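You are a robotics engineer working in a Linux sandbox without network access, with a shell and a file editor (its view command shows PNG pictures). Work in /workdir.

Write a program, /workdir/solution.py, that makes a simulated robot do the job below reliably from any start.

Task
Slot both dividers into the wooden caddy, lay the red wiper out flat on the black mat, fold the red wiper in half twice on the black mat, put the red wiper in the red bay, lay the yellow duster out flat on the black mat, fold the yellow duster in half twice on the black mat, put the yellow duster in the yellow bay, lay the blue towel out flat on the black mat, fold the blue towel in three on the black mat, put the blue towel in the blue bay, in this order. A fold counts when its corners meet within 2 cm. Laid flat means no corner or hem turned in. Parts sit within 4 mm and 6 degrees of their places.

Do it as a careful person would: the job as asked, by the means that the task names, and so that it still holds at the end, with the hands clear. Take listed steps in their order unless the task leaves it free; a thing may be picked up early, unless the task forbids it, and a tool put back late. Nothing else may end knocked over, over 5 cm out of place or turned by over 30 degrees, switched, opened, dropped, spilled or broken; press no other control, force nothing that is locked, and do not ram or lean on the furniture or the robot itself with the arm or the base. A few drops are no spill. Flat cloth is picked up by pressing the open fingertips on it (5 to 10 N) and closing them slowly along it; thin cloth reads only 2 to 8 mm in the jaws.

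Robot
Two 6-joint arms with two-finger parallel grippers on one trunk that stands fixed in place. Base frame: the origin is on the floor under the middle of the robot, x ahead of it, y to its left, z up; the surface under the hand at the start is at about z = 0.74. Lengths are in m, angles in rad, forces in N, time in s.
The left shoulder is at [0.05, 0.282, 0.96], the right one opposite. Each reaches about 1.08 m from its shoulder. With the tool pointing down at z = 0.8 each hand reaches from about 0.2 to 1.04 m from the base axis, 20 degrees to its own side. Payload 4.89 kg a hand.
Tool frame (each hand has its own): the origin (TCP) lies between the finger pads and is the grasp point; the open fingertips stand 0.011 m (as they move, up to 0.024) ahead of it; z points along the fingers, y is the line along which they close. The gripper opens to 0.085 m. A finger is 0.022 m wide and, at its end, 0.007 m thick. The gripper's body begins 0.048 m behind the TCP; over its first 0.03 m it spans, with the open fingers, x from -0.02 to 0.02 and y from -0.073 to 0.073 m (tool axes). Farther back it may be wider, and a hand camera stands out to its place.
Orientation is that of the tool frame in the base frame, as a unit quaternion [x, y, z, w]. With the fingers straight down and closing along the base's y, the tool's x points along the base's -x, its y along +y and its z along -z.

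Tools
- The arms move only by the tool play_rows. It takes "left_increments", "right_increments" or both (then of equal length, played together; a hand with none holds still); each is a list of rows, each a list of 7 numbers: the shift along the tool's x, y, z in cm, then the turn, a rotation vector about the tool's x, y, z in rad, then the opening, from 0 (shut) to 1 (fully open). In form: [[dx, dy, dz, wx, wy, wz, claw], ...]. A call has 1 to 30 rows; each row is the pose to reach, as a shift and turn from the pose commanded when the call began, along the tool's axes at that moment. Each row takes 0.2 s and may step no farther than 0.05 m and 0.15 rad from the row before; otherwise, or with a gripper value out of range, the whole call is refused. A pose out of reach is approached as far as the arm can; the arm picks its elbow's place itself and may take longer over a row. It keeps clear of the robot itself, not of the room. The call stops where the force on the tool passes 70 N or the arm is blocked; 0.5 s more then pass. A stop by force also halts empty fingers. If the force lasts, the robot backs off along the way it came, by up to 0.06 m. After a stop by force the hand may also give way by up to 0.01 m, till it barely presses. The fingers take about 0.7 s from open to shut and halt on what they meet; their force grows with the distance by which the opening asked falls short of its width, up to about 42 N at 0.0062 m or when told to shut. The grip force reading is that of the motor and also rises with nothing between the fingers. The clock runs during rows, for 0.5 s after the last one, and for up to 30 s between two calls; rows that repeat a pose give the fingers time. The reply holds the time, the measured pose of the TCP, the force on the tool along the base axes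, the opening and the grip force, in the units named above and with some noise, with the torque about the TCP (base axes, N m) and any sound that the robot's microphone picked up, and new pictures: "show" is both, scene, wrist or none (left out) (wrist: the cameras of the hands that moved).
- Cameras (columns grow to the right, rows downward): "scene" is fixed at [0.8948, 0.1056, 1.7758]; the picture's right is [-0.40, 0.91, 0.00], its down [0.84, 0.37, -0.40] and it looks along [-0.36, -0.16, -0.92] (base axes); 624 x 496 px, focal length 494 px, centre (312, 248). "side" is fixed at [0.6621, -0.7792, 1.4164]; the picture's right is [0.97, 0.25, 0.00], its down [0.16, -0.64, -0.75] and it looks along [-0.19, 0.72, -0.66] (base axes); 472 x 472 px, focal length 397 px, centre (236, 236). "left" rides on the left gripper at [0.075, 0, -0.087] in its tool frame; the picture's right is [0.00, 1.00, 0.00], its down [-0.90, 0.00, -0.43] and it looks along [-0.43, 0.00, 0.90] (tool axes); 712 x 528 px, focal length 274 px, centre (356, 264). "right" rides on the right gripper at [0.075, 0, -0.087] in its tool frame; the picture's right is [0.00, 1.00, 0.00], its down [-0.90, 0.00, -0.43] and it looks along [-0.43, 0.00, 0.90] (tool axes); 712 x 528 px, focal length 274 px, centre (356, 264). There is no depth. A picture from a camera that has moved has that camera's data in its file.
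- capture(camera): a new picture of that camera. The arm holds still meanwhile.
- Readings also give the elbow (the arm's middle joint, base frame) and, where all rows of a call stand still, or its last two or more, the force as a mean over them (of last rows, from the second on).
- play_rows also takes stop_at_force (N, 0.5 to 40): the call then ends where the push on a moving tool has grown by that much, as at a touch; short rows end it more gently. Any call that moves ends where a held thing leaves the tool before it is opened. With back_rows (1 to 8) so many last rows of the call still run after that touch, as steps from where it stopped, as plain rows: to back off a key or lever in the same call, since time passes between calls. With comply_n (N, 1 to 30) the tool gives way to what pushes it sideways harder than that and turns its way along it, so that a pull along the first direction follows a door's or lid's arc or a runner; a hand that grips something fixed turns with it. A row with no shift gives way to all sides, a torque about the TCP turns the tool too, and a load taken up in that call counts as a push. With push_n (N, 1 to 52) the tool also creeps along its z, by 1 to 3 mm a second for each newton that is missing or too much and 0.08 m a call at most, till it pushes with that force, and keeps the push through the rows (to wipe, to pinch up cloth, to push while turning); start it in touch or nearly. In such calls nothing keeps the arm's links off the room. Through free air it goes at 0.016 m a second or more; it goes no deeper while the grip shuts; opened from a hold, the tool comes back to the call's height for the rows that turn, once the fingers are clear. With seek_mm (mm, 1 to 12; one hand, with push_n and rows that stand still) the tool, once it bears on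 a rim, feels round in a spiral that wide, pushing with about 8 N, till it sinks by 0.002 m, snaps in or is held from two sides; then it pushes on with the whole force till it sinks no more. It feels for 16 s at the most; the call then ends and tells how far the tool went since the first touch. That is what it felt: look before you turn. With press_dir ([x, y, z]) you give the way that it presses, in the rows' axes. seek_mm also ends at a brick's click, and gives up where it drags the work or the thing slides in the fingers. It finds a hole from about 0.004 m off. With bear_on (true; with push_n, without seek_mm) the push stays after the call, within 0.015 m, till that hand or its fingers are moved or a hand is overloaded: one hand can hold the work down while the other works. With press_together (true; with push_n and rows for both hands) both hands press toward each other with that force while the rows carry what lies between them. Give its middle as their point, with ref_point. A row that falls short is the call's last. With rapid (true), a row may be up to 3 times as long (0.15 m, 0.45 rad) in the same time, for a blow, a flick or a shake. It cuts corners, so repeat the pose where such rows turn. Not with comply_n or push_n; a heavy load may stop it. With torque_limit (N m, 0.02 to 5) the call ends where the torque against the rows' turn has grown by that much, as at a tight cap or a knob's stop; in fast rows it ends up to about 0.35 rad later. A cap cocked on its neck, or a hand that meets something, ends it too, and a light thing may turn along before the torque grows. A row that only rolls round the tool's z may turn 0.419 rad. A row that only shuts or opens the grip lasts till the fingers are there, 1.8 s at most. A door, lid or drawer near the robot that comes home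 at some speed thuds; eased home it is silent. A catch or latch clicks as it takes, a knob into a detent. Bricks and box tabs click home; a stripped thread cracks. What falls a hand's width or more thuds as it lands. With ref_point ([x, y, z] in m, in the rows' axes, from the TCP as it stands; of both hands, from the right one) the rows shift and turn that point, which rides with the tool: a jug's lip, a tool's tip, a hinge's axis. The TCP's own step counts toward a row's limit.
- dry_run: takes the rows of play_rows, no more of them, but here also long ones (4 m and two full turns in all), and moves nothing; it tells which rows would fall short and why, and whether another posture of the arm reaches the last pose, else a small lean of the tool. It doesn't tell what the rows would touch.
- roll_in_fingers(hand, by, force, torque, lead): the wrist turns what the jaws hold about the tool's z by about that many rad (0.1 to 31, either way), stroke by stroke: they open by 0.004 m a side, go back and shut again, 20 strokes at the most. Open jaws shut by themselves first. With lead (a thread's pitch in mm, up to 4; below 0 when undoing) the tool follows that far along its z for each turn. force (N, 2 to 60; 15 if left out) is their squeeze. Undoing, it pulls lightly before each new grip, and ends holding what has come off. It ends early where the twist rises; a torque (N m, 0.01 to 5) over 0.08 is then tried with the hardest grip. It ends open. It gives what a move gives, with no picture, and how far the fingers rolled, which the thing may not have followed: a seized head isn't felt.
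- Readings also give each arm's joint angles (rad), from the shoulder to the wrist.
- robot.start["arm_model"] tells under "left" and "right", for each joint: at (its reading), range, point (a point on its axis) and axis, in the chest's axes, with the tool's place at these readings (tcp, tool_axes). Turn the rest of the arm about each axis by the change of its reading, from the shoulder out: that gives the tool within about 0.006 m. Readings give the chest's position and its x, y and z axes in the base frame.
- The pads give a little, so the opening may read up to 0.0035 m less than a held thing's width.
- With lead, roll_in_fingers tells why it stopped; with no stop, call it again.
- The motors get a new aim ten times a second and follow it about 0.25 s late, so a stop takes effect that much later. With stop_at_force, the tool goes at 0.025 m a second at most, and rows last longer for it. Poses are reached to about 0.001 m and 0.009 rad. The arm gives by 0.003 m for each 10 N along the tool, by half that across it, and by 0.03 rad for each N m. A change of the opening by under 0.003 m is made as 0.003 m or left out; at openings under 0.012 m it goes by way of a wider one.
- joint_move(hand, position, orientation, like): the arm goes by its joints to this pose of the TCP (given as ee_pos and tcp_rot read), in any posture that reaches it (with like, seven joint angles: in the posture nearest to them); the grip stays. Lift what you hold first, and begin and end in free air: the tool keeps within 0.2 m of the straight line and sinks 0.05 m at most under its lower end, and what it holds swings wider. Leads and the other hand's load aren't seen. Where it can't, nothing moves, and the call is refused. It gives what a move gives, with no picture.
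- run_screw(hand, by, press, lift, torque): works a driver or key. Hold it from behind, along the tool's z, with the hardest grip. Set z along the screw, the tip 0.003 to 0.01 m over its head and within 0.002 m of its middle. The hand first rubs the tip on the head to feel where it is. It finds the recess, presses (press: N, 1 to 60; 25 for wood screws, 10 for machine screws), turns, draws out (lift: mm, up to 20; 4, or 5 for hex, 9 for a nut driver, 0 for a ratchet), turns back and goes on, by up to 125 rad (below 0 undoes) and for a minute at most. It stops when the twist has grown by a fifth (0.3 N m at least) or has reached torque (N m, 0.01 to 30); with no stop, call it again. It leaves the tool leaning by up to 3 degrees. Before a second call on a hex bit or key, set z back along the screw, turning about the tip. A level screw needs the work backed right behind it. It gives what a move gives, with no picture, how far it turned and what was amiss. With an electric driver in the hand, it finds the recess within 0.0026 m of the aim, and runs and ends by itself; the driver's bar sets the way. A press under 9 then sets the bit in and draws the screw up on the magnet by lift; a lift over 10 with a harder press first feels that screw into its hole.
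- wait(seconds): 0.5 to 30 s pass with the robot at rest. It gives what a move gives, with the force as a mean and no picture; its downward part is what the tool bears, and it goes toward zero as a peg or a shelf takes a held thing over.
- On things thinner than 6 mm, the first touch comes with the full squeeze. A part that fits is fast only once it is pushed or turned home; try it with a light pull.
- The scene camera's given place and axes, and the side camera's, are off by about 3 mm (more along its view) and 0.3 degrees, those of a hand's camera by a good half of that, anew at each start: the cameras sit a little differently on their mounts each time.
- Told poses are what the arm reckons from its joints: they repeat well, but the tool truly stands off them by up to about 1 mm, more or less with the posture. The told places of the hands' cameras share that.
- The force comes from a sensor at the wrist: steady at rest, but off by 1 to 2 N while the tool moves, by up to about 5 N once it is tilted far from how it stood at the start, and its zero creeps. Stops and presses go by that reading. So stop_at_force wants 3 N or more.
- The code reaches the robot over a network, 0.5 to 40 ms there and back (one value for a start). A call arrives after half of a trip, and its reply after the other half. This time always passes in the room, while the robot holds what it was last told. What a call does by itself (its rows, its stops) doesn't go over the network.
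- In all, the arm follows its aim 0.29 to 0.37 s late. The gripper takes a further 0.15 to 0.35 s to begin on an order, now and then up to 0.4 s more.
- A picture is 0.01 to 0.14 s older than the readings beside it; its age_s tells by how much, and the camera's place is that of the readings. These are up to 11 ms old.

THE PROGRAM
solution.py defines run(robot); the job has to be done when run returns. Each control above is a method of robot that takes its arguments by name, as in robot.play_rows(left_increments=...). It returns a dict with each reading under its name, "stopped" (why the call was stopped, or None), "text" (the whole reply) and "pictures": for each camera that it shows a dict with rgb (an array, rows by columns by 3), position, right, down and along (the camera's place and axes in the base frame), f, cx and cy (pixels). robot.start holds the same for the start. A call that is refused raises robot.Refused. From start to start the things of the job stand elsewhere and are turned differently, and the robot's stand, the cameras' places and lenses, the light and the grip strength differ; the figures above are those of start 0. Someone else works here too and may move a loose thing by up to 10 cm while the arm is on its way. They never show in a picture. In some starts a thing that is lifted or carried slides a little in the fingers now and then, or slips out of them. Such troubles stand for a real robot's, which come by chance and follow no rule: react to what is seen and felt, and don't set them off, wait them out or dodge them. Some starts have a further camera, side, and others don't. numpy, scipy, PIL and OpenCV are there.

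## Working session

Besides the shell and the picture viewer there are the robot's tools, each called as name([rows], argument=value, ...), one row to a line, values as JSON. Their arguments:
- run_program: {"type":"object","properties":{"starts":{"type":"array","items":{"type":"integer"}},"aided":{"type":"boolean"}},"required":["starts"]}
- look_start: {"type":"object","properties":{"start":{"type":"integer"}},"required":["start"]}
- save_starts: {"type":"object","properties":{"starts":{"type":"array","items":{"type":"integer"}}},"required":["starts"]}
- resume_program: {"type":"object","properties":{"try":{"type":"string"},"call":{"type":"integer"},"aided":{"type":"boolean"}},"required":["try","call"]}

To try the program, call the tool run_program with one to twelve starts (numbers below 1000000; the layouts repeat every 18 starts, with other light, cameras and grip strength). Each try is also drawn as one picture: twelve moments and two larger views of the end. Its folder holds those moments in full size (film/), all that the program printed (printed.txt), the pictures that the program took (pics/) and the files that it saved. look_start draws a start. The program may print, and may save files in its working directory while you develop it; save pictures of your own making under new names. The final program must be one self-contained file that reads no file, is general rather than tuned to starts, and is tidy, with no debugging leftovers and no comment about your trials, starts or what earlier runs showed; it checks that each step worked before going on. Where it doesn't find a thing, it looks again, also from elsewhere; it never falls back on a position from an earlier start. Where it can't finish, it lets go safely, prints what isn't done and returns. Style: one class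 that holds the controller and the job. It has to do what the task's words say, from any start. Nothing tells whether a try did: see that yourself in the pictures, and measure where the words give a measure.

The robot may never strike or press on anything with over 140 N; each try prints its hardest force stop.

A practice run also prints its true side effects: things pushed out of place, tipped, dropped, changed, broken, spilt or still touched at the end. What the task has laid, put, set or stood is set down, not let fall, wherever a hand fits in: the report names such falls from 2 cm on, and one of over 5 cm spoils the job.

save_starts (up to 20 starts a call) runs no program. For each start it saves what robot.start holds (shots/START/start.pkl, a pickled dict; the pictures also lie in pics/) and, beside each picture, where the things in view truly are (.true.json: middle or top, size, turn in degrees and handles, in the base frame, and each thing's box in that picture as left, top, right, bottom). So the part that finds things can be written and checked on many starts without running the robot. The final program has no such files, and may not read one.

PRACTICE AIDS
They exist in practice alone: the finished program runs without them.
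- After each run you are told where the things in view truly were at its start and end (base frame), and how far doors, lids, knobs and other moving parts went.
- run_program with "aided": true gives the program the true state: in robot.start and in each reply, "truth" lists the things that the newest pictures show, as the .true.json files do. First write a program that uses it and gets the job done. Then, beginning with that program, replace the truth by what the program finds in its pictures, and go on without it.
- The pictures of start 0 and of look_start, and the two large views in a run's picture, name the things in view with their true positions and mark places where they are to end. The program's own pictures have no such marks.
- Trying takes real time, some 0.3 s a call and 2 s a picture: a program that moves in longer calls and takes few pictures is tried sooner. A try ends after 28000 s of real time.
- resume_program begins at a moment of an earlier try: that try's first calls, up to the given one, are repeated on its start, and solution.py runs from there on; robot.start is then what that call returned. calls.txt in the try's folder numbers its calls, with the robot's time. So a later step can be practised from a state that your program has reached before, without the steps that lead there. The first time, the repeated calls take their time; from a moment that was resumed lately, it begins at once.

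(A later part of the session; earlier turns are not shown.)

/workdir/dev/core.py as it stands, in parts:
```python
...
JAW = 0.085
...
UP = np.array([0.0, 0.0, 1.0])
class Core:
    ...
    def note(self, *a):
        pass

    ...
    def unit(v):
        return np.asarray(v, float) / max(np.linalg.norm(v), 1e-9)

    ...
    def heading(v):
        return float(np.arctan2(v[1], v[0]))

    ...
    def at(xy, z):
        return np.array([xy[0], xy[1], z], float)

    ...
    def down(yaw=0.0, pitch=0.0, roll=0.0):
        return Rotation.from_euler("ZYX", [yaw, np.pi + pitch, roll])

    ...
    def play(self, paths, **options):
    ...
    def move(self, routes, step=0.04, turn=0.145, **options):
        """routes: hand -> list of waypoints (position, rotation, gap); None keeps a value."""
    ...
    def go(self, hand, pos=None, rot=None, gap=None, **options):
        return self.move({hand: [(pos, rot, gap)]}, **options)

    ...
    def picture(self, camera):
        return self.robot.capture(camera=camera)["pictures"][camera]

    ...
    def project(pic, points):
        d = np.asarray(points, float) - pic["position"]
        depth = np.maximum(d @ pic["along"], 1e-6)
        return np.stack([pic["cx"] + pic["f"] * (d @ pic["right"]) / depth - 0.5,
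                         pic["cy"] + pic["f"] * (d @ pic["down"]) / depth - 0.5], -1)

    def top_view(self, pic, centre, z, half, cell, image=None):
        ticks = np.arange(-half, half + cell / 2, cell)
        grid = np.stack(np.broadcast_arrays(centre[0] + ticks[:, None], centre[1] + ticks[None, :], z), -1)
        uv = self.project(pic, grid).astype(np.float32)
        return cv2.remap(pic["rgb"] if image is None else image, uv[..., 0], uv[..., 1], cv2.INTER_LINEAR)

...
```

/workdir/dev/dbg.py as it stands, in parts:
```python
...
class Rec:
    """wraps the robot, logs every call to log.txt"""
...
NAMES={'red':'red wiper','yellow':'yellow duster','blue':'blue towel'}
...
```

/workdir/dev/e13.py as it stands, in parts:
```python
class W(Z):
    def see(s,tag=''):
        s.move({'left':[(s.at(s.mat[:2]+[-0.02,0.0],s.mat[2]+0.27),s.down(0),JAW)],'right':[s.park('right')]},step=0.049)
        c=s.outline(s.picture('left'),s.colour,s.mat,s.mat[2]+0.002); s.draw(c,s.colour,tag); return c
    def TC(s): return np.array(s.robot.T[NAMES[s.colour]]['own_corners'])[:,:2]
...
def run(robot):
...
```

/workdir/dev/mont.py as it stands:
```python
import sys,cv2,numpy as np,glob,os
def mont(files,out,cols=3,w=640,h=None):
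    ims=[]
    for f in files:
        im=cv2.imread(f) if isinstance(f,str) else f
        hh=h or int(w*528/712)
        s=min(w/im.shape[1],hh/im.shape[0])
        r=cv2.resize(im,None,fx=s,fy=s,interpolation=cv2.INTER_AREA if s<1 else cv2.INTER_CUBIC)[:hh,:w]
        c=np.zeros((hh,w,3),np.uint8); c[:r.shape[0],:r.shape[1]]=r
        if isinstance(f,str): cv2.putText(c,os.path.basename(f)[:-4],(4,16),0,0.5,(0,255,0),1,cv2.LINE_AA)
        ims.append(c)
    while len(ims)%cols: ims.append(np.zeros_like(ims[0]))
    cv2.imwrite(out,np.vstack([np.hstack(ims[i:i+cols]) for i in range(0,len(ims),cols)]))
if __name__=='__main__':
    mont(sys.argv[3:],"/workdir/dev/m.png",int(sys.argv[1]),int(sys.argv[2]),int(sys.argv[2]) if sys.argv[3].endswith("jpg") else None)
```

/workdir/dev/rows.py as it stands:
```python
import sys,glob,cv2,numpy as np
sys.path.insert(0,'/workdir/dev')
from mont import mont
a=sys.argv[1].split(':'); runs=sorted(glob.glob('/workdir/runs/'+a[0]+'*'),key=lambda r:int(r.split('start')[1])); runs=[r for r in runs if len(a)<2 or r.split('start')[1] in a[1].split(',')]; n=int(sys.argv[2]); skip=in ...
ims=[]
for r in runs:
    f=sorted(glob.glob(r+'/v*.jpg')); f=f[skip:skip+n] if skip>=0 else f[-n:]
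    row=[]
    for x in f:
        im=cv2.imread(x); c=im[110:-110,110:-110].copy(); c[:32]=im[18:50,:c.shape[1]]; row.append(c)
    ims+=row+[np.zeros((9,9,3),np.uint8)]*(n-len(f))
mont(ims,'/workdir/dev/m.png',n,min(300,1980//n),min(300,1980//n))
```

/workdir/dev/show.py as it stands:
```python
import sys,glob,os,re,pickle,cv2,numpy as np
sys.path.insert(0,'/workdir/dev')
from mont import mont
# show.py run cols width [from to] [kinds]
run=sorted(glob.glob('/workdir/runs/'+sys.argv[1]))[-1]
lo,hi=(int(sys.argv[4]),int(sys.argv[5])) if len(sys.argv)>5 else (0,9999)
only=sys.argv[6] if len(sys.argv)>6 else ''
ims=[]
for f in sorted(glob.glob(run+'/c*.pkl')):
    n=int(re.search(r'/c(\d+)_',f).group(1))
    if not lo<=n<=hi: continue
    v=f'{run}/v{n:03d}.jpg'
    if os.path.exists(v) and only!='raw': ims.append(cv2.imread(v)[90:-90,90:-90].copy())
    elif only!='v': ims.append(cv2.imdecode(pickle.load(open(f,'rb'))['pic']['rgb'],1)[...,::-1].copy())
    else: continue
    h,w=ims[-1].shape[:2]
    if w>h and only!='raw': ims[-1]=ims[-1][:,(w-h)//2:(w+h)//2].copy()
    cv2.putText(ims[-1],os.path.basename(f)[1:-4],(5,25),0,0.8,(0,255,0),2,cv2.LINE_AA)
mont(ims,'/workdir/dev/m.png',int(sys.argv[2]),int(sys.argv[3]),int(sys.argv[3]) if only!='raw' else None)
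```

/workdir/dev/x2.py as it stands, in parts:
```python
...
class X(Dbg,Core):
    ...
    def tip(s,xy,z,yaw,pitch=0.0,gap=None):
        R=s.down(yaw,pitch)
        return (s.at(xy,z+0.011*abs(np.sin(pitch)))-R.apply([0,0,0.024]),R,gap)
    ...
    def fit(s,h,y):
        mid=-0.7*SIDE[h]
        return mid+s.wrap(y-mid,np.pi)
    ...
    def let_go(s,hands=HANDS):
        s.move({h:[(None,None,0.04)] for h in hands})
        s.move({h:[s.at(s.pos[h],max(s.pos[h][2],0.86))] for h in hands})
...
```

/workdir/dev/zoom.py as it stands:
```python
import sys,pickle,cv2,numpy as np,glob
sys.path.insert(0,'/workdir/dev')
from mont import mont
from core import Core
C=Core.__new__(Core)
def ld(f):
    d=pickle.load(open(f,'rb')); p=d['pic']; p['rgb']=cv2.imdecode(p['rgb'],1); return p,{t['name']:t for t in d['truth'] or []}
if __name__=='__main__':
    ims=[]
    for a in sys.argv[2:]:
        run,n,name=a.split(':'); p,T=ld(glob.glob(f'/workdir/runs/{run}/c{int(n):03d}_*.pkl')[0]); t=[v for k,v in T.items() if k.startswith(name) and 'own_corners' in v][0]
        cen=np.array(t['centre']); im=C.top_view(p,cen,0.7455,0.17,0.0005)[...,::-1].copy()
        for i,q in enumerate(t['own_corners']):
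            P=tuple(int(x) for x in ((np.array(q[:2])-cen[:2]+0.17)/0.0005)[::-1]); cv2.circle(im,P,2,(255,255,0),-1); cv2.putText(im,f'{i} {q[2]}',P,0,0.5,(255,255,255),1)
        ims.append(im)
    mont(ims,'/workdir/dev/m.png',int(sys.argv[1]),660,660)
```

resume_program(try="012_start5", call=30, aided=true)

```text
start 5: the program ran to its end; ended at 104 s after 20 calls; force stops 0; side effects: none; picture: runs/014_start5/film.png
truly, at the start (base frame, m): long divider middle [0.761, -0.22, 0.772], turned -88.0 degrees; short divider middle [0.721, -0.221, 0.772], turned -88.0 degrees; red wiper middle [0.653, 0.142, 0.754], its own corners [[0.596, 0.221, 0.741], [0.612, 0.161, 0.741], [0.692, 0.138, 0.763], [0.605, 0.202, 0.748]], 25% lying open; black mat top [0.412, 0.125, 0.744], turned -90.0 degrees; red bay top [0.372, -0.155, 0.746], turned -90.0 degrees; yellow duster middle [0.87, 0.131, 0.754], its own corners [[0.867, 0.245, 0.743], [0.844, 0.157, 0.74], [0.877, -0.004, 0.741], [0.867, 0.17, 0.76]], 21% lying open; yellow bay top [0.562, -0.155, 0.746], turned -90.0 degrees; blue towel middle [0.619, 0.416, 0.759], its own corners [[0.63, 0.484, 0.744], [0.669, 0.4, 0.741], [0.603, 0.33, 0.741], [0.506, 0.376, 0.741]], 27% lying open; blue bay top [0.467, -0.31, 0.746], turned -90.0 degrees; divider rest middle [0.741, -0.221, 0.752], turned -88.0 degrees; wooden caddy middle [0.467, -0.225, 0.762], turned -90.0 degrees; red scrap tray middle [0.627, 0.565, 0.756], turned -90.0 degrees
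truly, at the end (base frame, m): long divider middle [0.761, -0.22, 0.772], turned -88.0 degrees; short divider middle [0.721, -0.221, 0.772], turned -88.0 degrees; red wiper middle [0.652, 0.142, 0.754], its own corners [[0.596, 0.222, 0.741], [0.612, 0.162, 0.741], [0.692, 0.138, 0.764], [0.604, 0.205, 0.746]], 25% lying open; black mat top [0.412, 0.125, 0.744], turned -90.0 degrees; red bay top [0.372, -0.155, 0.746], turned -90.0 degrees; yellow duster middle [0.87, 0.131, 0.754], its own corners [[0.867, 0.245, 0.743], [0.844, 0.157, 0.74], [0.877, -0.004, 0.741], [0.867, 0.17, 0.76]], 21% lying open; yellow bay top [0.562, -0.155, 0.746], turned -90.0 degrees; blue towel middle [0.5, 0.121, 0.749], its own corners [[0.448, -0.024, 0.745], [0.448, 0.011, 0.753], [0.436, 0.255, 0.745], [0.439, 0.251, 0.745]], 48% lying open; blue bay top [0.467, -0.31, 0.746], turned -90.0 degrees; wooden caddy middle [0.467, -0.225, 0.762], turned -90.0 degrees; divider rest middle [0.741, -0.221, 0.752], turned -88.0 degrees; short stitching lock middle [0.622, -0.54, 0.748], turned -96.0 degrees
```

```bash
cd /workdir; cut -c1-330 runs/014_start5/log.txt; ls runs/014_start5/*.pkl; python3 dev/zoom.py 3 014_start5:6:blue 014_start5:11:blue 014_start5:20:blue
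```

```text
#1 61.8 capture{'camera': 'left'}
#2 64.8  | L [0.5095, 0.2519, 0.7728] F[0.3, -0.4, -0.1] o0.0 g31.4 j6 -0.63 | R [0.321, 0.0294, 0.7712] F[-0.1, -0.4, 0.1] o0.0 g31.1 j6 1.494
#3 68.1 {'push_n': 4} | L [0.5284, 0.2739, 0.7697] F[-2.3, -2.4, 4.1] o0.0 g31.1 j6 -0.681 | R [0.3029, 0.0077, 0.769] F[3.1, 3.0, 4.3] o0.0 g31.4 j6 1.489
#4 69.2  | L [0.5287, 0.2746, 0.8286] F[0.0, 0.0, -0.7] o0.0 g31.1 j6 -0.681 | R [0.3008, 0.0062, 0.8282] F[-0.4, -0.2, 0.0] o0.0 g31.0 j6 1.489
#5 71.3  | L [0.3921, 0.1251, 1.014] F[0.5, -0.1, -0.2] o84.8 g0.0 j6 0.422 | R [0.4411, -0.2343, 1.0021] F[-0.2, 0.3, -0.1] o85.3 g0.0 j6 0.136
#6 71.3 capture{'camera': 'left'}
  * truth {'centre': [0.384, 0.105, 0.746], 'top_z': 0.755, 'own_corners': [[0.509, -0.021, 0.745], [0.259, -0.035, 0.745], [0.277, 0.231, 0.745], [0.512, 0.244, 0.748]], 'lies_open': 0.92}
#7 74.1  | L [0.2951, 0.2177, 0.7732] F[0.3, -0.2, 0.4] o0.0 g31.0 j6 1.026 | R [0.4828, 0.0213, 0.7737] F[0.2, 0.0, 0.4] o0.0 g23.0 j6 -0.171
#8 77.4 {'push_n': 4} | L [0.2752, 0.2384, 0.7695] F[1.2, -2.5, 3.2] o0.0 g31.1 j6 0.963 | R [0.5025, 0.0005, 0.7692] F[-1.3, 1.8, 3.2] o0.0 g23.2 j6 -0.222
#9 78.5  | L [0.2734, 0.2392, 0.8282] F[-0.3, -0.1, -0.2] o0.0 g31.2 j6 0.963 | R [0.5029, -0.0003, 0.8283] F[0.0, 0.1, -0.3] o0.0 g22.7 j6 -0.222
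#10 80.6  | L [0.3925, 0.1255, 1.0142] F[-0.2, -0.1, 0.4] o84.8 g0.1 j6 0.419 | R [0.4416, -0.2341, 1.0002] F[0.1, 0.6, -0.2] o85.3 g0.0 j6 0.131
#11 80.6 capture{'camera': 'left'}
  * truth {'centre': [0.392, 0.102, 0.746], 'top_z': 0.755, 'own_corners': [[0.522, -0.037, 0.745], [0.27, -0.025, 0.745], [0.262, 0.238, 0.745], [0.509, 0.233, 0.748]], 'lies_open': 0.92}
#12 84.2  | L [0.3878, 0.2058, 0.7732] F[0.5, -0.1, 0.5] o39.9 g0.2 j6 -1.3 | R [0.3951, -0.0011, 0.773] F[0.7, 0.1, 0.2] o40.3 g0.0 j6 -0.967
#13 93.5 {'push_n': 6} | L [0.3871, 0.2055, 0.7697] F[-0.5, -0.1, 3.8] o2.3 g6.9 j6 -1.299 | R [0.3957, -0.0004, 0.7693] F[-2.3, -1.3, 13.9] o2.3 g38.7 j6 -0.965
#14 95.6  | L [0.4122, 0.2298, 0.9266] F[-0.1, -0.2, -0.3] o2.3 g7.5 j6 -1.412 | R [0.411, 0.0213, 0.9255] F[-0.1, -0.1, -0.4] o2.3 g38.8 j6 -0.908
#15 95.6 capture{'camera': 'scene'}
  * {'name': 'blue towel', 'centre': [0.41, 0.122, 0.853], 'corners': [[0.393, 0.003, 0.888], [0.421, -0.024, 0.8], [0.429, 0.251, 0.789], [0.407, 0.258, 0.826]], 'top_z': 0.919, 'own_corners': [[0.421, -0.024, 0.8], [0.396, 0.006, 0.803], [0.422, 0.256, 0.794], [0.429, 0.251, 0.789]], 'lies_open': 0.14}
#16 98.8  | L [0.5469, 0.2278, 0.7762] F[0.2, -0.4, 0.9] o2.7 g8.0 j6 -1.449 | R [0.5481, 0.021, 0.777] F[-0.2, -0.2, 0.5] o2.3 g38.4 j6 -1.037
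#17 100.3  | L [0.5469, 0.2279, 0.7761] F[0.2, -0.7, -0.1] o39.7 g0.1 j6 -1.449 | R [0.5481, 0.021, 0.7769] F[-0.4, -0.2, 0.4] o40.3 g0.1 j6 -1.037
#18 101.6  | L [0.5467, 0.2277, 0.8595] F[0.3, -0.3, -0.4] o39.7 g0.0 j6 -1.449 | R [0.5473, 0.0212, 0.8607] F[0.3, 0.2, -0.3] o40.3 g0.0 j6 -1.037
#19 104.5  | L [0.3912, 0.1244, 1.0142] F[-0.2, -0.8, -0.5] o85.3 g0.0 j6 0.426 | R [0.4412, -0.2342, 1.0016] F[-0.4, 0.2, -0.3] o85.3 g0.0 j6 0.138
#20 104.5 capture{'camera': 'left'}
  * truth {'centre': [0.5, 0.121, 0.749], 'top_z': 0.779, 'own_corners': [[0.448, -0.024, 0.745], [0.448, 0.011, 0.753], [0.436, 0.255, 0.745], [0.439, 0.251, 0.745]], 'lies_open': 0.48}
runs/014_start5/c001_left.pkl
runs/014_start5/c006_left.pkl
runs/014_start5/c011_left.pkl
runs/014_start5/c015_scene.pkl
runs/014_start5/c020_left.pkl
```

View /workdir/dev/m.png

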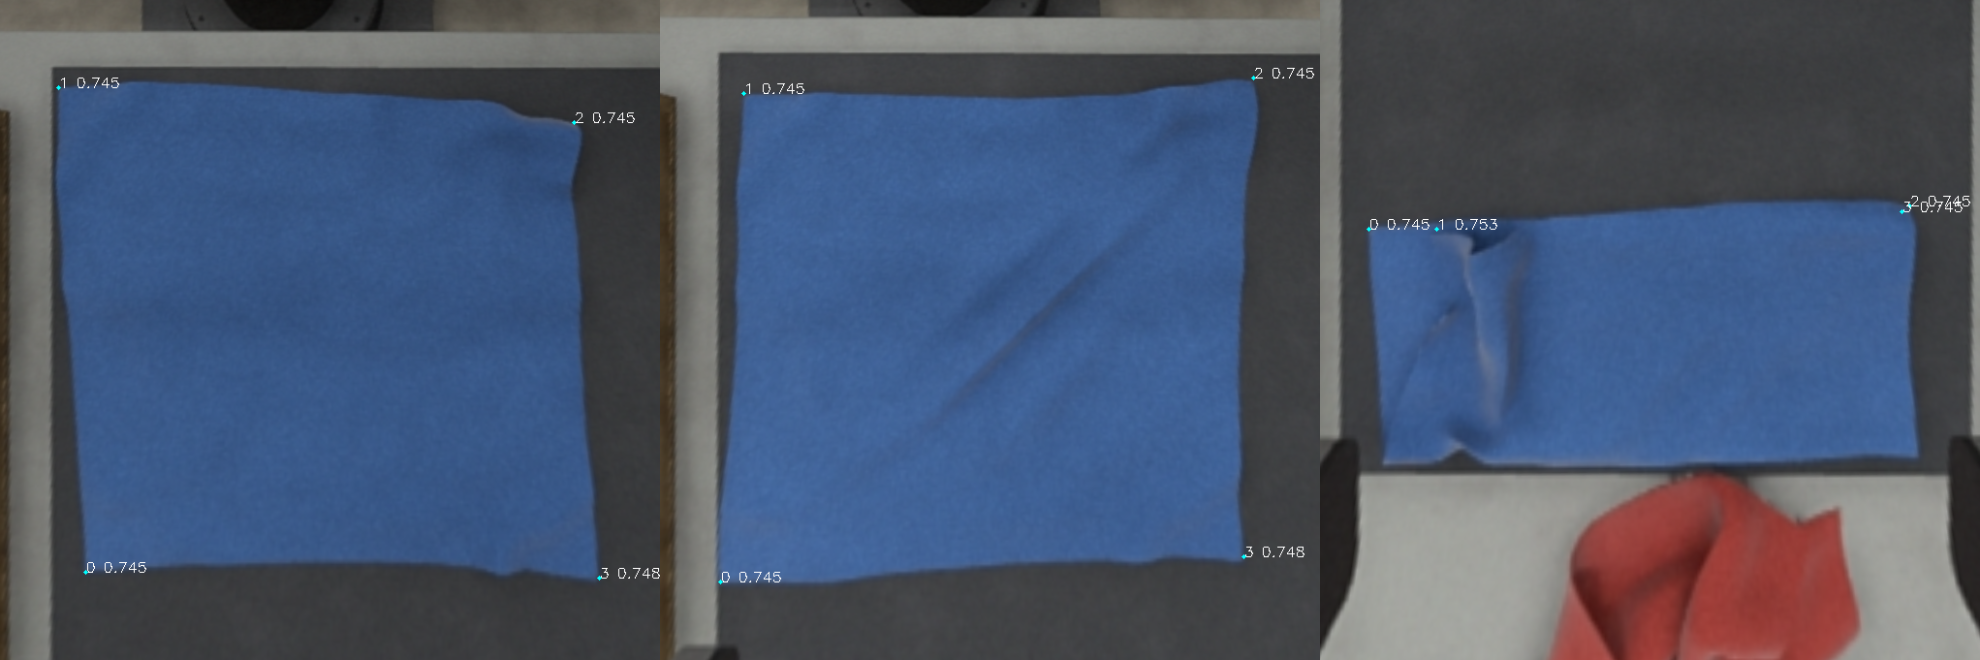

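```bash
cd /workdir && tail -3 runs/014_start5/calls.txt; python3 - <<'EOF'
src=open('dev/e13.py').read().split('def run')[0]
src+='''    def stroke(s,h,a,b,F,gap=0.0,z=None):
        a=np.array(a);b=np.array(b); u=s.unit(b-a); y=s.fit(h,s.heading(u)+np.pi/2); n=int(np.linalg.norm(b-a)/0.006)+1
        s.move({h:[s.tip(a,s.mat[2]+0.07,y,0,gap),s.tip(a,s.mat[2]+(z or 0.008),y)]})
        s.play({h:[(s.pos[h]+s.at((b-a)*f,0),s.rot[h],gap) for f in [0,0,0,0,0,*np.linspace(0,1,n+1)[1:]]]},**({} if z else dict(push_n=F)))
        s.move({h:[s.at(s.pos[h],0.83)]})
'''
open('dev/x5.py','w').write(src)
open('dev/e14.py','w').write('''def run(robot):
    r=Rec(robot); s=W(r); s.colour='blue'; s.picture('left'); s.mat=m=np.array(r.T['black mat']['top']); z=m[2]
    for zz,F in((0.006,0),(0.004,0),(None,1.5),(None,4)):
        T=s.TC(); a=T[1]+[0.014,0.012]
        s.stroke('left',a,a+[0,-0.02],F,0,zz); s.see(f'z{zz} F{F}')
''')
EOF
cat dev/core.py dev/dbg.py dev/x2.py dev/x4.py dev/x5.py dev/e14.py > solution.py
```

```text
48 101.6 s play_rows
49 104.5 s play_rows
50 104.5 s capture
```

resume_program(try="014_start5", call=50, aided=true)

```text
start 5: the program ran to its end; ended at 136 s after 21 calls; force stops 0; side effects: none; picture: runs/015_start5/film.png
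truly, at the start (base frame, m): long divider middle [0.761, -0.22, 0.772], turned -88.0 degrees; short divider middle [0.721, -0.221, 0.772], turned -88.0 degrees; red wiper middle [0.653, 0.142, 0.754], its own corners [[0.596, 0.221, 0.741], [0.612, 0.161, 0.741], [0.692, 0.138, 0.763], [0.605, 0.202, 0.748]], 25% lying open; black mat top [0.412, 0.125, 0.744], turned -90.0 degrees; red bay top [0.372, -0.155, 0.746], turned -90.0 degrees; yellow duster middle [0.87, 0.131, 0.754], its own corners [[0.867, 0.245, 0.743], [0.844, 0.157, 0.74], [0.877, -0.004, 0.741], [0.867, 0.17, 0.76]], 21% lying open; yellow bay top [0.562, -0.155, 0.746], turned -90.0 degrees; blue towel middle [0.619, 0.416, 0.759], its own corners [[0.63, 0.484, 0.744], [0.669, 0.4, 0.741], [0.603, 0.33, 0.741], [0.506, 0.376, 0.741]], 27% lying open; blue bay top [0.467, -0.31, 0.746], turned -90.0 degrees; divider rest middle [0.741, -0.221, 0.752], turned -88.0 degrees; wooden caddy middle [0.467, -0.225, 0.762], turned -90.0 degrees; red scrap tray middle [0.627, 0.565, 0.756], turned -90.0 degrees
truly, at the end (base frame, m): long divider middle [0.761, -0.22, 0.772], turned -88.0 degrees; short divider middle [0.721, -0.221, 0.772], turned -88.0 degrees; red wiper middle [0.652, 0.142, 0.754], its own corners [[0.596, 0.222, 0.741], [0.612, 0.162, 0.741], [0.692, 0.138, 0.764], [0.604, 0.205, 0.746]], 25% lying open; black mat top [0.412, 0.125, 0.744], turned -90.0 degrees; red bay top [0.372, -0.155, 0.746], turned -90.0 degrees; yellow duster middle [0.87, 0.131, 0.754], its own corners [[0.867, 0.245, 0.743], [0.844, 0.157, 0.74], [0.877, -0.004, 0.741], [0.867, 0.17, 0.76]], 21% lying open; yellow bay top [0.562, -0.155, 0.746], turned -90.0 degrees; blue towel middle [0.497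, 0.092, 0.748], its own corners [[0.449, -0.053, 0.744], [0.447, -0.046, 0.749], [0.429, 0.228, 0.745], [0.431, 0.223, 0.745]], 49% lying open; blue bay top [0.467, -0.31, 0.746], turned -90.0 degrees; wooden caddy middle [0.467, -0.225, 0.762], turned -90.0 degrees; divider rest middle [0.741, -0.221, 0.752], turned -88.0 degrees; short stitching lock middle [0.622, -0.54, 0.748], turned -96.0 degrees
```

```bash
cd /workdir; grep -E "truth|^#(3|8|13|18) " runs/015_start5/log.txt | cut -c1-200;  python3 dev/rows.py 015 4
```

```text
#3 109.3  | L [0.4617, 0.0034, 0.7734] F[0.1, -0.1, -0.2] o0.0 g31.4 j6 0.569
  * truth {'centre': [0.5, 0.12, 0.748], 'top_z': 0.768, 'own_corners': [[0.448, -0.024, 0.745], [0.446, -0.001, 0.751], [0.436, 0.255, 0.745], [0.439, 0.251, 0.745]], 'lies_open': 0.49}
#8 117.0  | L [0.4597, -0.0091, 0.7715] F[-0.6, -0.2, -0.2] o0.0 g31.1 j6 0.59
  * truth {'centre': [0.5, 0.118, 0.748], 'top_z': 0.766, 'own_corners': [[0.448, -0.026, 0.745], [0.446, -0.018, 0.749], [0.436, 0.255, 0.745], [0.439, 0.251, 0.745]], 'lies_open': 0.49}
#13 124.7 {'push_n': 1.5} | L [0.4598, -0.0259, 0.7706] F[0.8, -0.3, 1.3] o0.0 g31.5 j6 0.614
  * truth {'centre': [0.498, 0.11, 0.748], 'top_z': 0.766, 'own_corners': [[0.448, -0.034, 0.745], [0.446, -0.028, 0.749], [0.434, 0.247, 0.745], [0.436, 0.243, 0.745]], 'lies_open': 0.5}
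#18 132.6 {'push_n': 4} | L [0.4604, -0.0354, 0.7704] F[0.6, 0.5, 4.3] o0.0 g31.3 j6 0.627
  * truth {'centre': [0.497, 0.092, 0.748], 'top_z': 0.765, 'own_corners': [[0.449, -0.053, 0.744], [0.447, -0.046, 0.749], [0.429, 0.228, 0.745], [0.431, 0.223, 0.745]], 'lies_open': 0.49}
```

View /workdir/dev/m.png

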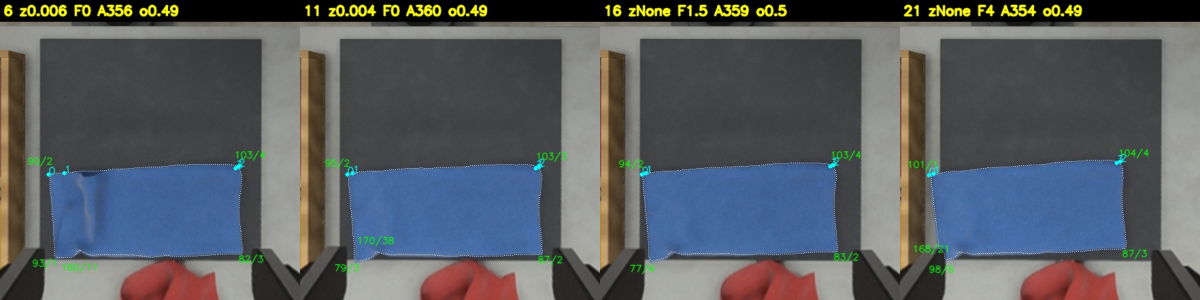

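```bash
cd /workdir
tail -1 runs/015_start5/calls.txt; cat >> dev/x5.py <<'EOF'
    def pin(s,P,Y,gap,pitch=0,F=6):
        z=s.mat[2]
        s.move({h:[s.tip(P[h],z+0.07,Y[h],pitch,gap),s.tip(P[h],z+0.008,Y[h],pitch)] for h in P})
        o={'press_dir':s.rot[list(P)[0]].inv().apply(-UP).tolist()} if pitch else {}
        s.play({h:[(s.pos[h],s.rot[h],gap*(1-f)) for f in [0,0,0,0,0,.5,1,1]] for h in P},push_n=F,**o)
    def snap(s,cam):
        p=s.picture(cam); u,v=s.project(p,np.array(s.robot.T[NAMES[s.colour]]['centre'])).astype(int); R=100 if cam in('scene','side') else 220
        im=cv2.copyMakeBorder(p['rgb'][...,::-1],R,R,R,R,0)[v:v+2*R,u:u+2*R]; cv2.imwrite(f'v{s.robot.n:03d}.jpg',cv2.copyMakeBorder(cv2.resize(im,(441,441)),110,110,110,110,0))
EOF
cat > dev/e15.py <<'EOF'
def run(robot):
    r=Rec(robot); s=W(r); s.colour='blue'; s.picture('left'); s.mat=m=np.array(r.T['black mat']['top']); z=m[2]; h='left'
    T=s.TC(); e=s.unit(T[2]+T[3]-T[0]-T[1]); n=np.array([e[1],-e[0]]); p=T.mean(0)+n*0.06; y=s.heading(n)
    s.go('right',s.at(p+[0,-0.25],0.92),s.down(-np.pi/2,1.6),JAW)
    s.pin({h:p},{h:y},0.045)
    Wp=lambda path:{h:[s.tip([p[0]-0.05,p[1]+yy],z+zz,0) for yy,zz in path]}
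    s.move(Wp([(-0.02,0.17)]),step=0.025); s.snap('right')
    s.move(Wp([(-0.02,0.145),(0.02,0.10),(0.09,0.03),(0.115,0.01)]),step=0.02)
    s.let_go([h]); c=s.see('fold2')
    p=c.mean(0); s.go('right',s.at(p+[0,-0.25],0.90),s.down(-np.pi/2,1.6),JAW)
    s.pin({h:p},{h:0},0.06); s.go(h,s.pos[h]+UP*0.11); s.snap('right')
    s.go(h,s.pos[h]-UP*0.1,step=0.02); s.let_go([h]); c=s.see('centre lift')
EOF
cat dev/core.py dev/dbg.py dev/x2.py dev/x4.py dev/x5.py dev/e15.py > solution.py
```

```text
71 135.6 s capture
```

resume_program(try="015_start5", call=71, aided=true)

```text
start 5: the program ran to its end; ended at 187 s after 21 calls; force stops 0; side effects: none; picture: runs/016_start5/film.png
truly, at the start (base frame, m): long divider middle [0.761, -0.22, 0.772], turned -88.0 degrees; short divider middle [0.721, -0.221, 0.772], turned -88.0 degrees; red wiper middle [0.653, 0.142, 0.754], its own corners [[0.596, 0.221, 0.741], [0.612, 0.161, 0.741], [0.692, 0.138, 0.763], [0.605, 0.202, 0.748]], 25% lying open; black mat top [0.412, 0.125, 0.744], turned -90.0 degrees; red bay top [0.372, -0.155, 0.746], turned -90.0 degrees; yellow duster middle [0.87, 0.131, 0.754], its own corners [[0.867, 0.245, 0.743], [0.844, 0.157, 0.74], [0.877, -0.004, 0.741], [0.867, 0.17, 0.76]], 21% lying open; yellow bay top [0.562, -0.155, 0.746], turned -90.0 degrees; blue towel middle [0.619, 0.416, 0.759], its own corners [[0.63, 0.484, 0.744], [0.669, 0.4, 0.741], [0.603, 0.33, 0.741], [0.506, 0.376, 0.741]], 27% lying open; blue bay top [0.467, -0.31, 0.746], turned -90.0 degrees; divider rest middle [0.741, -0.221, 0.752], turned -88.0 degrees; wooden caddy middle [0.467, -0.225, 0.762], turned -90.0 degrees; red scrap tray middle [0.627, 0.565, 0.756],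 turned -90.0 degrees
truly, at the end (base frame, m): long divider middle [0.761, -0.22, 0.772], turned -88.0 degrees; short divider middle [0.721, -0.221, 0.772], turned -88.0 degrees; red wiper middle [0.652, 0.142, 0.754], its own corners [[0.596, 0.222, 0.741], [0.612, 0.162, 0.741], [0.692, 0.138, 0.764], [0.604, 0.205, 0.746]], 25% lying open; black mat top [0.412, 0.125, 0.744], turned -90.0 degrees; red bay top [0.372, -0.155, 0.746], turned -90.0 degrees; yellow duster middle [0.87, 0.131, 0.754], its own corners [[0.867, 0.245, 0.743], [0.844, 0.157, 0.74], [0.877, -0.004, 0.741], [0.867, 0.17, 0.76]], 21% lying open; yellow bay top [0.562, -0.155, 0.746], turned -90.0 degrees; blue towel middle [0.454, 0.161, 0.756], its own corners [[0.402, 0.101, 0.746], [0.417, 0.102, 0.75], [0.383, 0.15, 0.749], [0.397, 0.117, 0.745]], 20% lying open; blue bay top [0.467, -0.31, 0.746], turned -90.0 degrees; wooden caddy middle [0.467, -0.225, 0.762], turned -90.0 degrees; divider rest middle [0.741, -0.221, 0.752], turned -88.0 degrees; short stitching lock middle [0.622, -0.54, 0.748], turned -96.0 degrees
```

```bash
cd /workdir; grep -E "truth|push_n|STOP|TXT" runs/016_start5/log.txt | cut -c1-230;  python3 dev/show.py '016*' 4 440 0 99 v
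```

```text
#4 147.4 {'push_n': 6} | L [0.4978, 0.0918, 0.7706] F[0.8, -1.4, 6.3] o3.2 g38.5 j6 0.461
  * truth {'centre': [0.453, 0.163, 0.752], 'top_z': 0.775, 'own_corners': [[0.409, 0.079, 0.745], [0.412, 0.084, 0.748], [0.394, 0.111, 0.756], [0.404, 0.096, 0.745]], 'lies_open': 0.26}
#14 176.4 {'push_n': 6} | L [0.4577, 0.1609, 0.772] F[-0.6, 0.1, 5.6] o4.8 g8.0 j6 0.286
  * truth {'centre': [0.454, 0.161, 0.756], 'top_z': 0.787, 'own_corners': [[0.402, 0.101, 0.746], [0.417, 0.102, 0.75], [0.383, 0.15, 0.749], [0.397, 0.117, 0.745]], 'lies_open': 0.2}
```

View /workdir/dev/m.png

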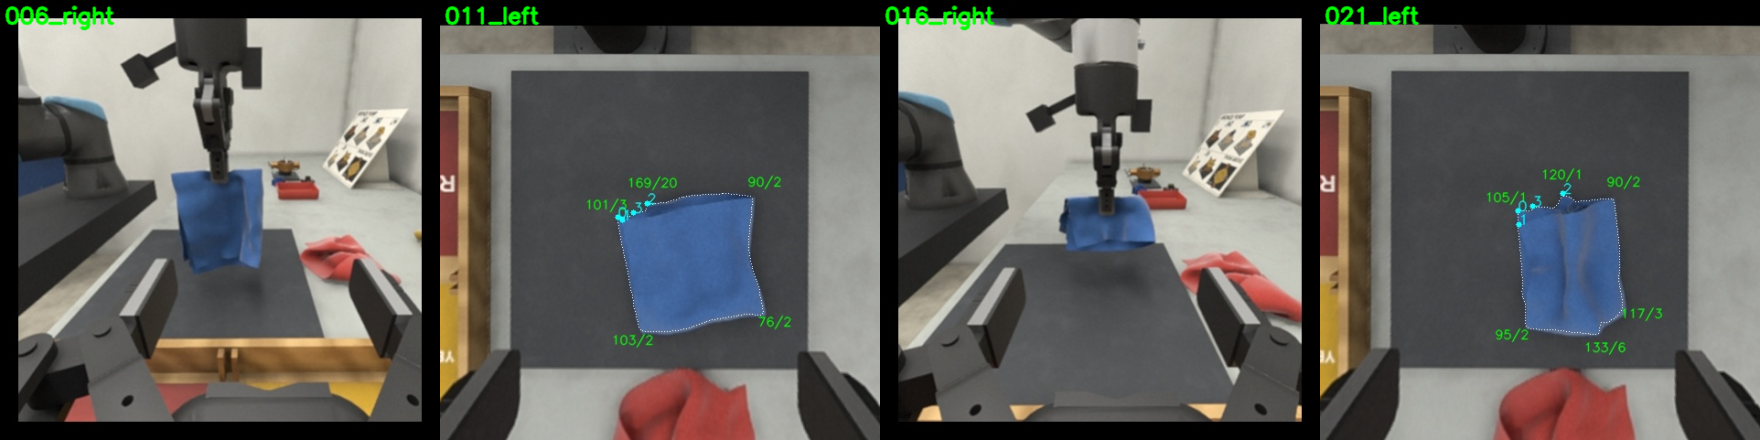

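```bash
cd /workdir && python3 - <<'EOF'
import sys; sys.path.insert(0,'dev')
from zoom import *
for n in (1,6,11,16):
    p,T=ld(glob.glob(f'runs/016_start5/c{n:03d}_*.pkl')[0]); t=T['blue towel']; print(n,t['own_corners'],t['top_z'])
p,T=ld('runs/016_start5/c006_right.pkl'); a=cv2.resize(p['rgb'][170:350,270:450,::-1],None,fx=3.66,fy=3.66,interpolation=cv2.INTER_CUBIC)
p,T=ld('runs/016_start5/c011_left.pkl'); b=C.top_view(p,T['blue towel']['centre'],0.75,0.1,0.0003)[...,::-1]
p,T=ld('runs/014_start5/c011_left.pkl'); c=C.top_view(p,T['blue towel']['centre'],0.745,0.16,0.0005)[...,::-1]
f=lambda x:np.clip((x.astype(float)-40)*1.7,0,255).astype(np.uint8)
mont([f(a),f(b),f(c)],'dev/m.png',3,600,600)
EOF
```

```text
1 [[0.449, -0.053, 0.744], [0.447, -0.046, 0.749], [0.429, 0.228, 0.745], [0.431, 0.223, 0.745]] 0.765
6 [[0.404, 0.05, 0.783], [0.411, 0.047, 0.795], [0.388, 0.069, 0.791], [0.395, 0.064, 0.786]] 0.927
11 [[0.409, 0.079, 0.745], [0.412, 0.084, 0.748], [0.394, 0.111, 0.756], [0.404, 0.096, 0.745]] 0.775
16 [[0.4, 0.134, 0.81], [0.417, 0.129, 0.815], [0.388, 0.161, 0.841], [0.399, 0.14, 0.821]] 0.881
```

View /workdir/dev/m.png

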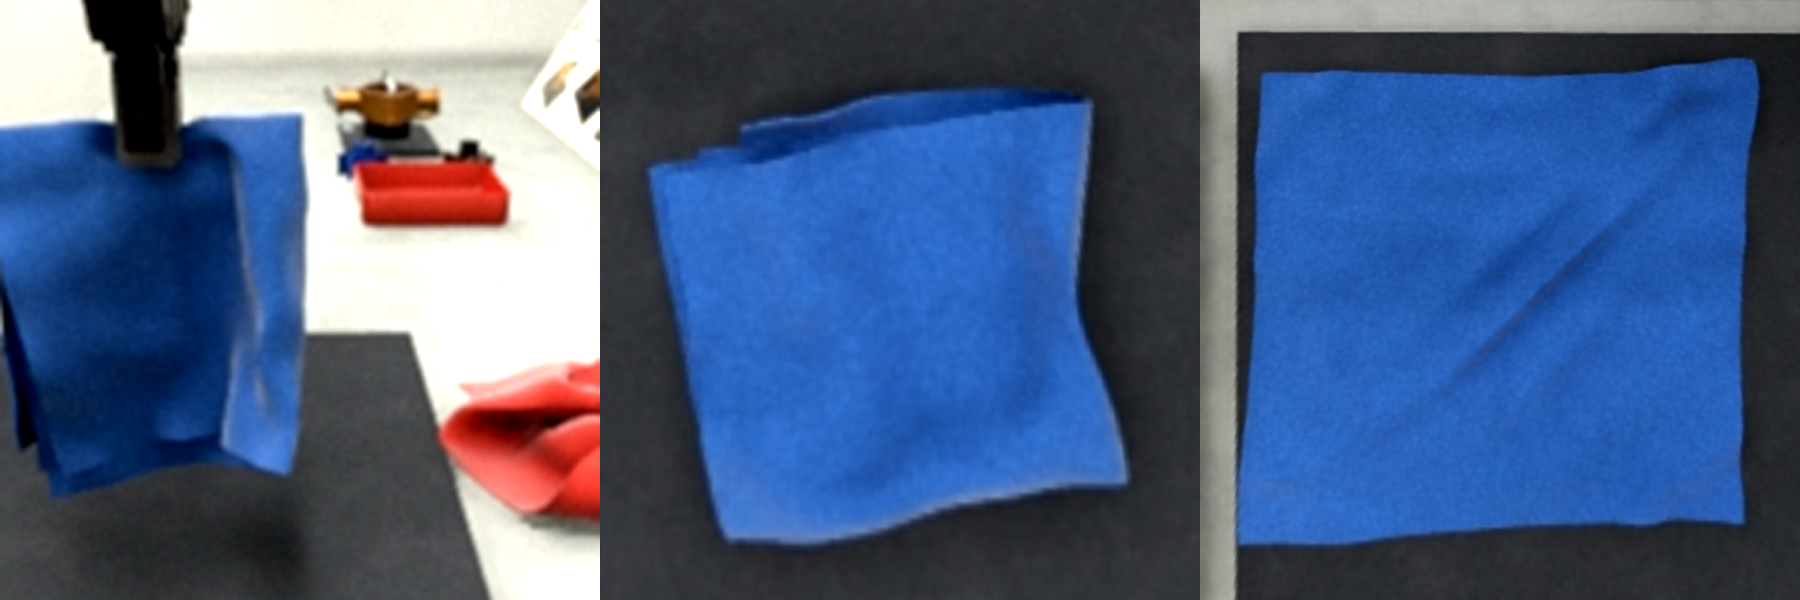

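```bash
cd /workdir && cat > dev/e16.py <<'EOF'
def run(robot):
    r=Rec(robot); s=W(r); s.colour='blue'; s.picture('right'); s.mat=m=np.array([0.412,0.125,0.744]); z=m[2]; h='left'
    s.go('right',m+[0,-0.33,0.2],s.down(-np.pi/2,1.3),JAW)
    def P(y,zz,roll):
        R=Rotation.from_rotvec([-roll,0,0])*s.down(0)
        return (m+[0,y,zz]-R.apply([0,0,0.024]),R,0.0)
    TR={'steep':[(0,.145),(.04,.10),(.11,.03),(.135,.012)],'shallow':[(0,.135),(.06,.115),(.11,.08),(.16,.03),(.19,.012)]}
    for name,step,roll in(('steep',0.02,0),('shallow',0.02,0),('shallow',0.049,0),('steep',0.02,0.7),('shallow',0.03,0.7),('shallow',0.03,1.1)):
        for w in(1,-1):
            s.move({h:[P(-w*0.05,0.16,w*roll)]},step=0.04)
            s.move({h:[P(w*(y-0.06),zz,w*roll) for y,zz in TR[name]]},step=step)
            s.snap('right'); T=np.array(r.T['blue towel']['own_corners']); s.note('RES',name,step,roll,w,np.round((T-T.mean(0))[:,:2]*1000).astype(int).T.tolist(),T[:,2],np.round(T[:,1].mean()-s.pos[h][1],3))
EOF
cat dev/core.py dev/dbg.py dev/x2.py dev/x4.py dev/x5.py dev/e16.py > solution.py; sed -n 74,78p runs/016_start5/calls.txt
```

```text
74 143.1 s play_rows
75 147.4 s play_rows
76 149.7 s play_rows
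77 149.7 s capture
78 153.0 s play_rows
```

resume_program(try="016_start5", call=77, aided=true)

```text
start 5: the program ran to its end; ended at 215 s after 38 calls; force stops 1, the hardest at 70 N; side effects: wp towel is still touched; picture: runs/017_start5/film.png
truly, at the start (base frame, m): long divider middle [0.761, -0.22, 0.772], turned -88.0 degrees; short divider middle [0.721, -0.221, 0.772], turned -88.0 degrees; red wiper middle [0.653, 0.142, 0.754], its own corners [[0.596, 0.221, 0.741], [0.612, 0.161, 0.741], [0.692, 0.138, 0.763], [0.605, 0.202, 0.748]], 25% lying open; black mat top [0.412, 0.125, 0.744], turned -90.0 degrees; red bay top [0.372, -0.155, 0.746], turned -90.0 degrees; yellow duster middle [0.87, 0.131, 0.754], its own corners [[0.867, 0.245, 0.743], [0.844, 0.157, 0.74], [0.877, -0.004, 0.741], [0.867, 0.17, 0.76]], 21% lying open; yellow bay top [0.562, -0.155, 0.746], turned -90.0 degrees; blue towel middle [0.619, 0.416, 0.759], its own corners [[0.63, 0.484, 0.744], [0.669, 0.4, 0.741], [0.603, 0.33, 0.741], [0.506, 0.376, 0.741]], 27% lying open; blue bay top [0.467, -0.31, 0.746], turned -90.0 degrees; divider rest middle [0.741, -0.221, 0.752], turned -88.0 degrees; wooden caddy middle [0.467, -0.225, 0.762], turned -90.0 degrees; red scrap tray middle [0.627, 0.565, 0.756], turned -90.0 degrees
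truly, at the end (base frame, m): long divider middle [0.761, -0.22, 0.772], turned -88.0 degrees; short divider middle [0.721, -0.221, 0.772], turned -88.0 degrees; red wiper middle [0.652, 0.142, 0.754], its own corners [[0.596, 0.222, 0.741], [0.612, 0.162, 0.741], [0.692, 0.138, 0.764], [0.604, 0.205, 0.746]], 25% lying open; black mat top [0.412, 0.125, 0.744], turned -90.0 degrees; red bay top [0.373, -0.171, 0.746], turned -90.0 degrees; yellow duster middle [0.87, 0.131, 0.754], its own corners [[0.867, 0.245, 0.743], [0.844, 0.157, 0.74], [0.877, -0.004, 0.741], [0.867, 0.17, 0.76]], 21% lying open; yellow bay top [0.563, -0.17, 0.746], turned -90.0 degrees; blue towel middle [0.415, 0.115, 0.779], its own corners [[0.368, 0.174, 0.745], [0.374, 0.151, 0.745], [0.347, 0.154, 0.745], [0.361, 0.175, 0.747]], 22% lying open; blue bay top [0.469, -0.325, 0.746], turned -90.0 degrees; wooden caddy middle [0.469, -0.24, 0.762], turned -90.0 degrees; divider rest middle [0.741, -0.221, 0.752], turned -88.0 degrees; short stitching lock middle [0.622, -0.54, 0.748], turned -96.0 degrees
```

```bash
cd /workdir; grep -E "RES|STOP|TXT" runs/017_start5/log.txt | cut -c1-230;  python3 dev/show.py '017*' 6 300 0 99 v
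```

```text
  * RES steep 0.02 0 1 [[3, 6, -11, 1], [-18, -8, 29, -2]] [0.745, 0.749, 0.755, 0.745] -0.102
  * RES steep 0.02 0 -1 [[7, 5, -10, -2], [9, -26, 8, 9]] [0.745, 0.745, 0.745, 0.745] 0.115
  * RES shallow 0.02 0 1 [[0, 14, -13, 0], [-9, -1, 14, -5]] [0.747, 0.756, 0.756, 0.746] -0.121
  * RES shallow 0.02 0 -1 [[3, 12, -12, -4], [5, -14, 3, 7]] [0.745, 0.745, 0.745, 0.746] 0.114
  * RES shallow 0.049 0 1 [[-1, 15, -17, 1], [-8, -1, 14, -5]] [0.747, 0.757, 0.756, 0.746] -0.122
  * RES shallow 0.049 0 -1 [[4, 13, -14, -3], [3, -12, 2, 9]] [0.745, 0.745, 0.745, 0.745] 0.114
  * RES steep 0.02 0.7 1 [[2, 17, -16, -1], [-12, -6, 23, -6]] [0.748, 0.754, 0.755, 0.746] -0.134
  * RES steep 0.02 0.7 -1 [[5, 13, -14, -3], [7, -9, -5, 6]] [0.745, 0.745, 0.745, 0.746] 0.135
  * RES shallow 0.03 0.7 1 [[4, 14, -16, -2], [-9, 2, 13, -6]] [0.75, 0.758, 0.756, 0.748] -0.139
  * RES shallow 0.03 0.7 -1 [[5, 14, -16, -4], [7, -9, -6, 9]] [0.745, 0.745, 0.745, 0.746] 0.134
#34 208.3  | L [0.4121, 0.2767, 0.7667] F[1.8, 1.8, -0.1] o2.3 g38.9 j6 -0.953 STOP stopped in row 12 (left hand): the force on the tool passed its limit at 70 N (the readings are from after the stop); the commanded pose is now th
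  * RES shallow 0.03 1.1 1 [[5, 14, -15, -2], [-9, 4, 13, -8]] [0.75, 0.755, 0.756, 0.747] -0.146
#36 212.3  | L [0.4129, 0.1522, 0.9142] F[1.8, -2.6, -1.4] o2.1 g38.2 j6 1.093 TXT stops so far: 1, the hardest at 70 N
#37 214.6  | L [0.4113, 0.051, 0.8314] F[2.1, -1.8, -0.4] o2.1 g39.5 j6 1.178 TXT left hand out of reach, approached as far as the arm can: row 8 (row 8: the arm would meet the other arm; short by 0.019 m and 0.0 rad) / stops so f
  * RES shallow 0.03 1.1 -1 [[6, 12, -16, -2], [11, -12, -9, 12]] [0.745, 0.745, 0.745, 0.747] 0.112
```

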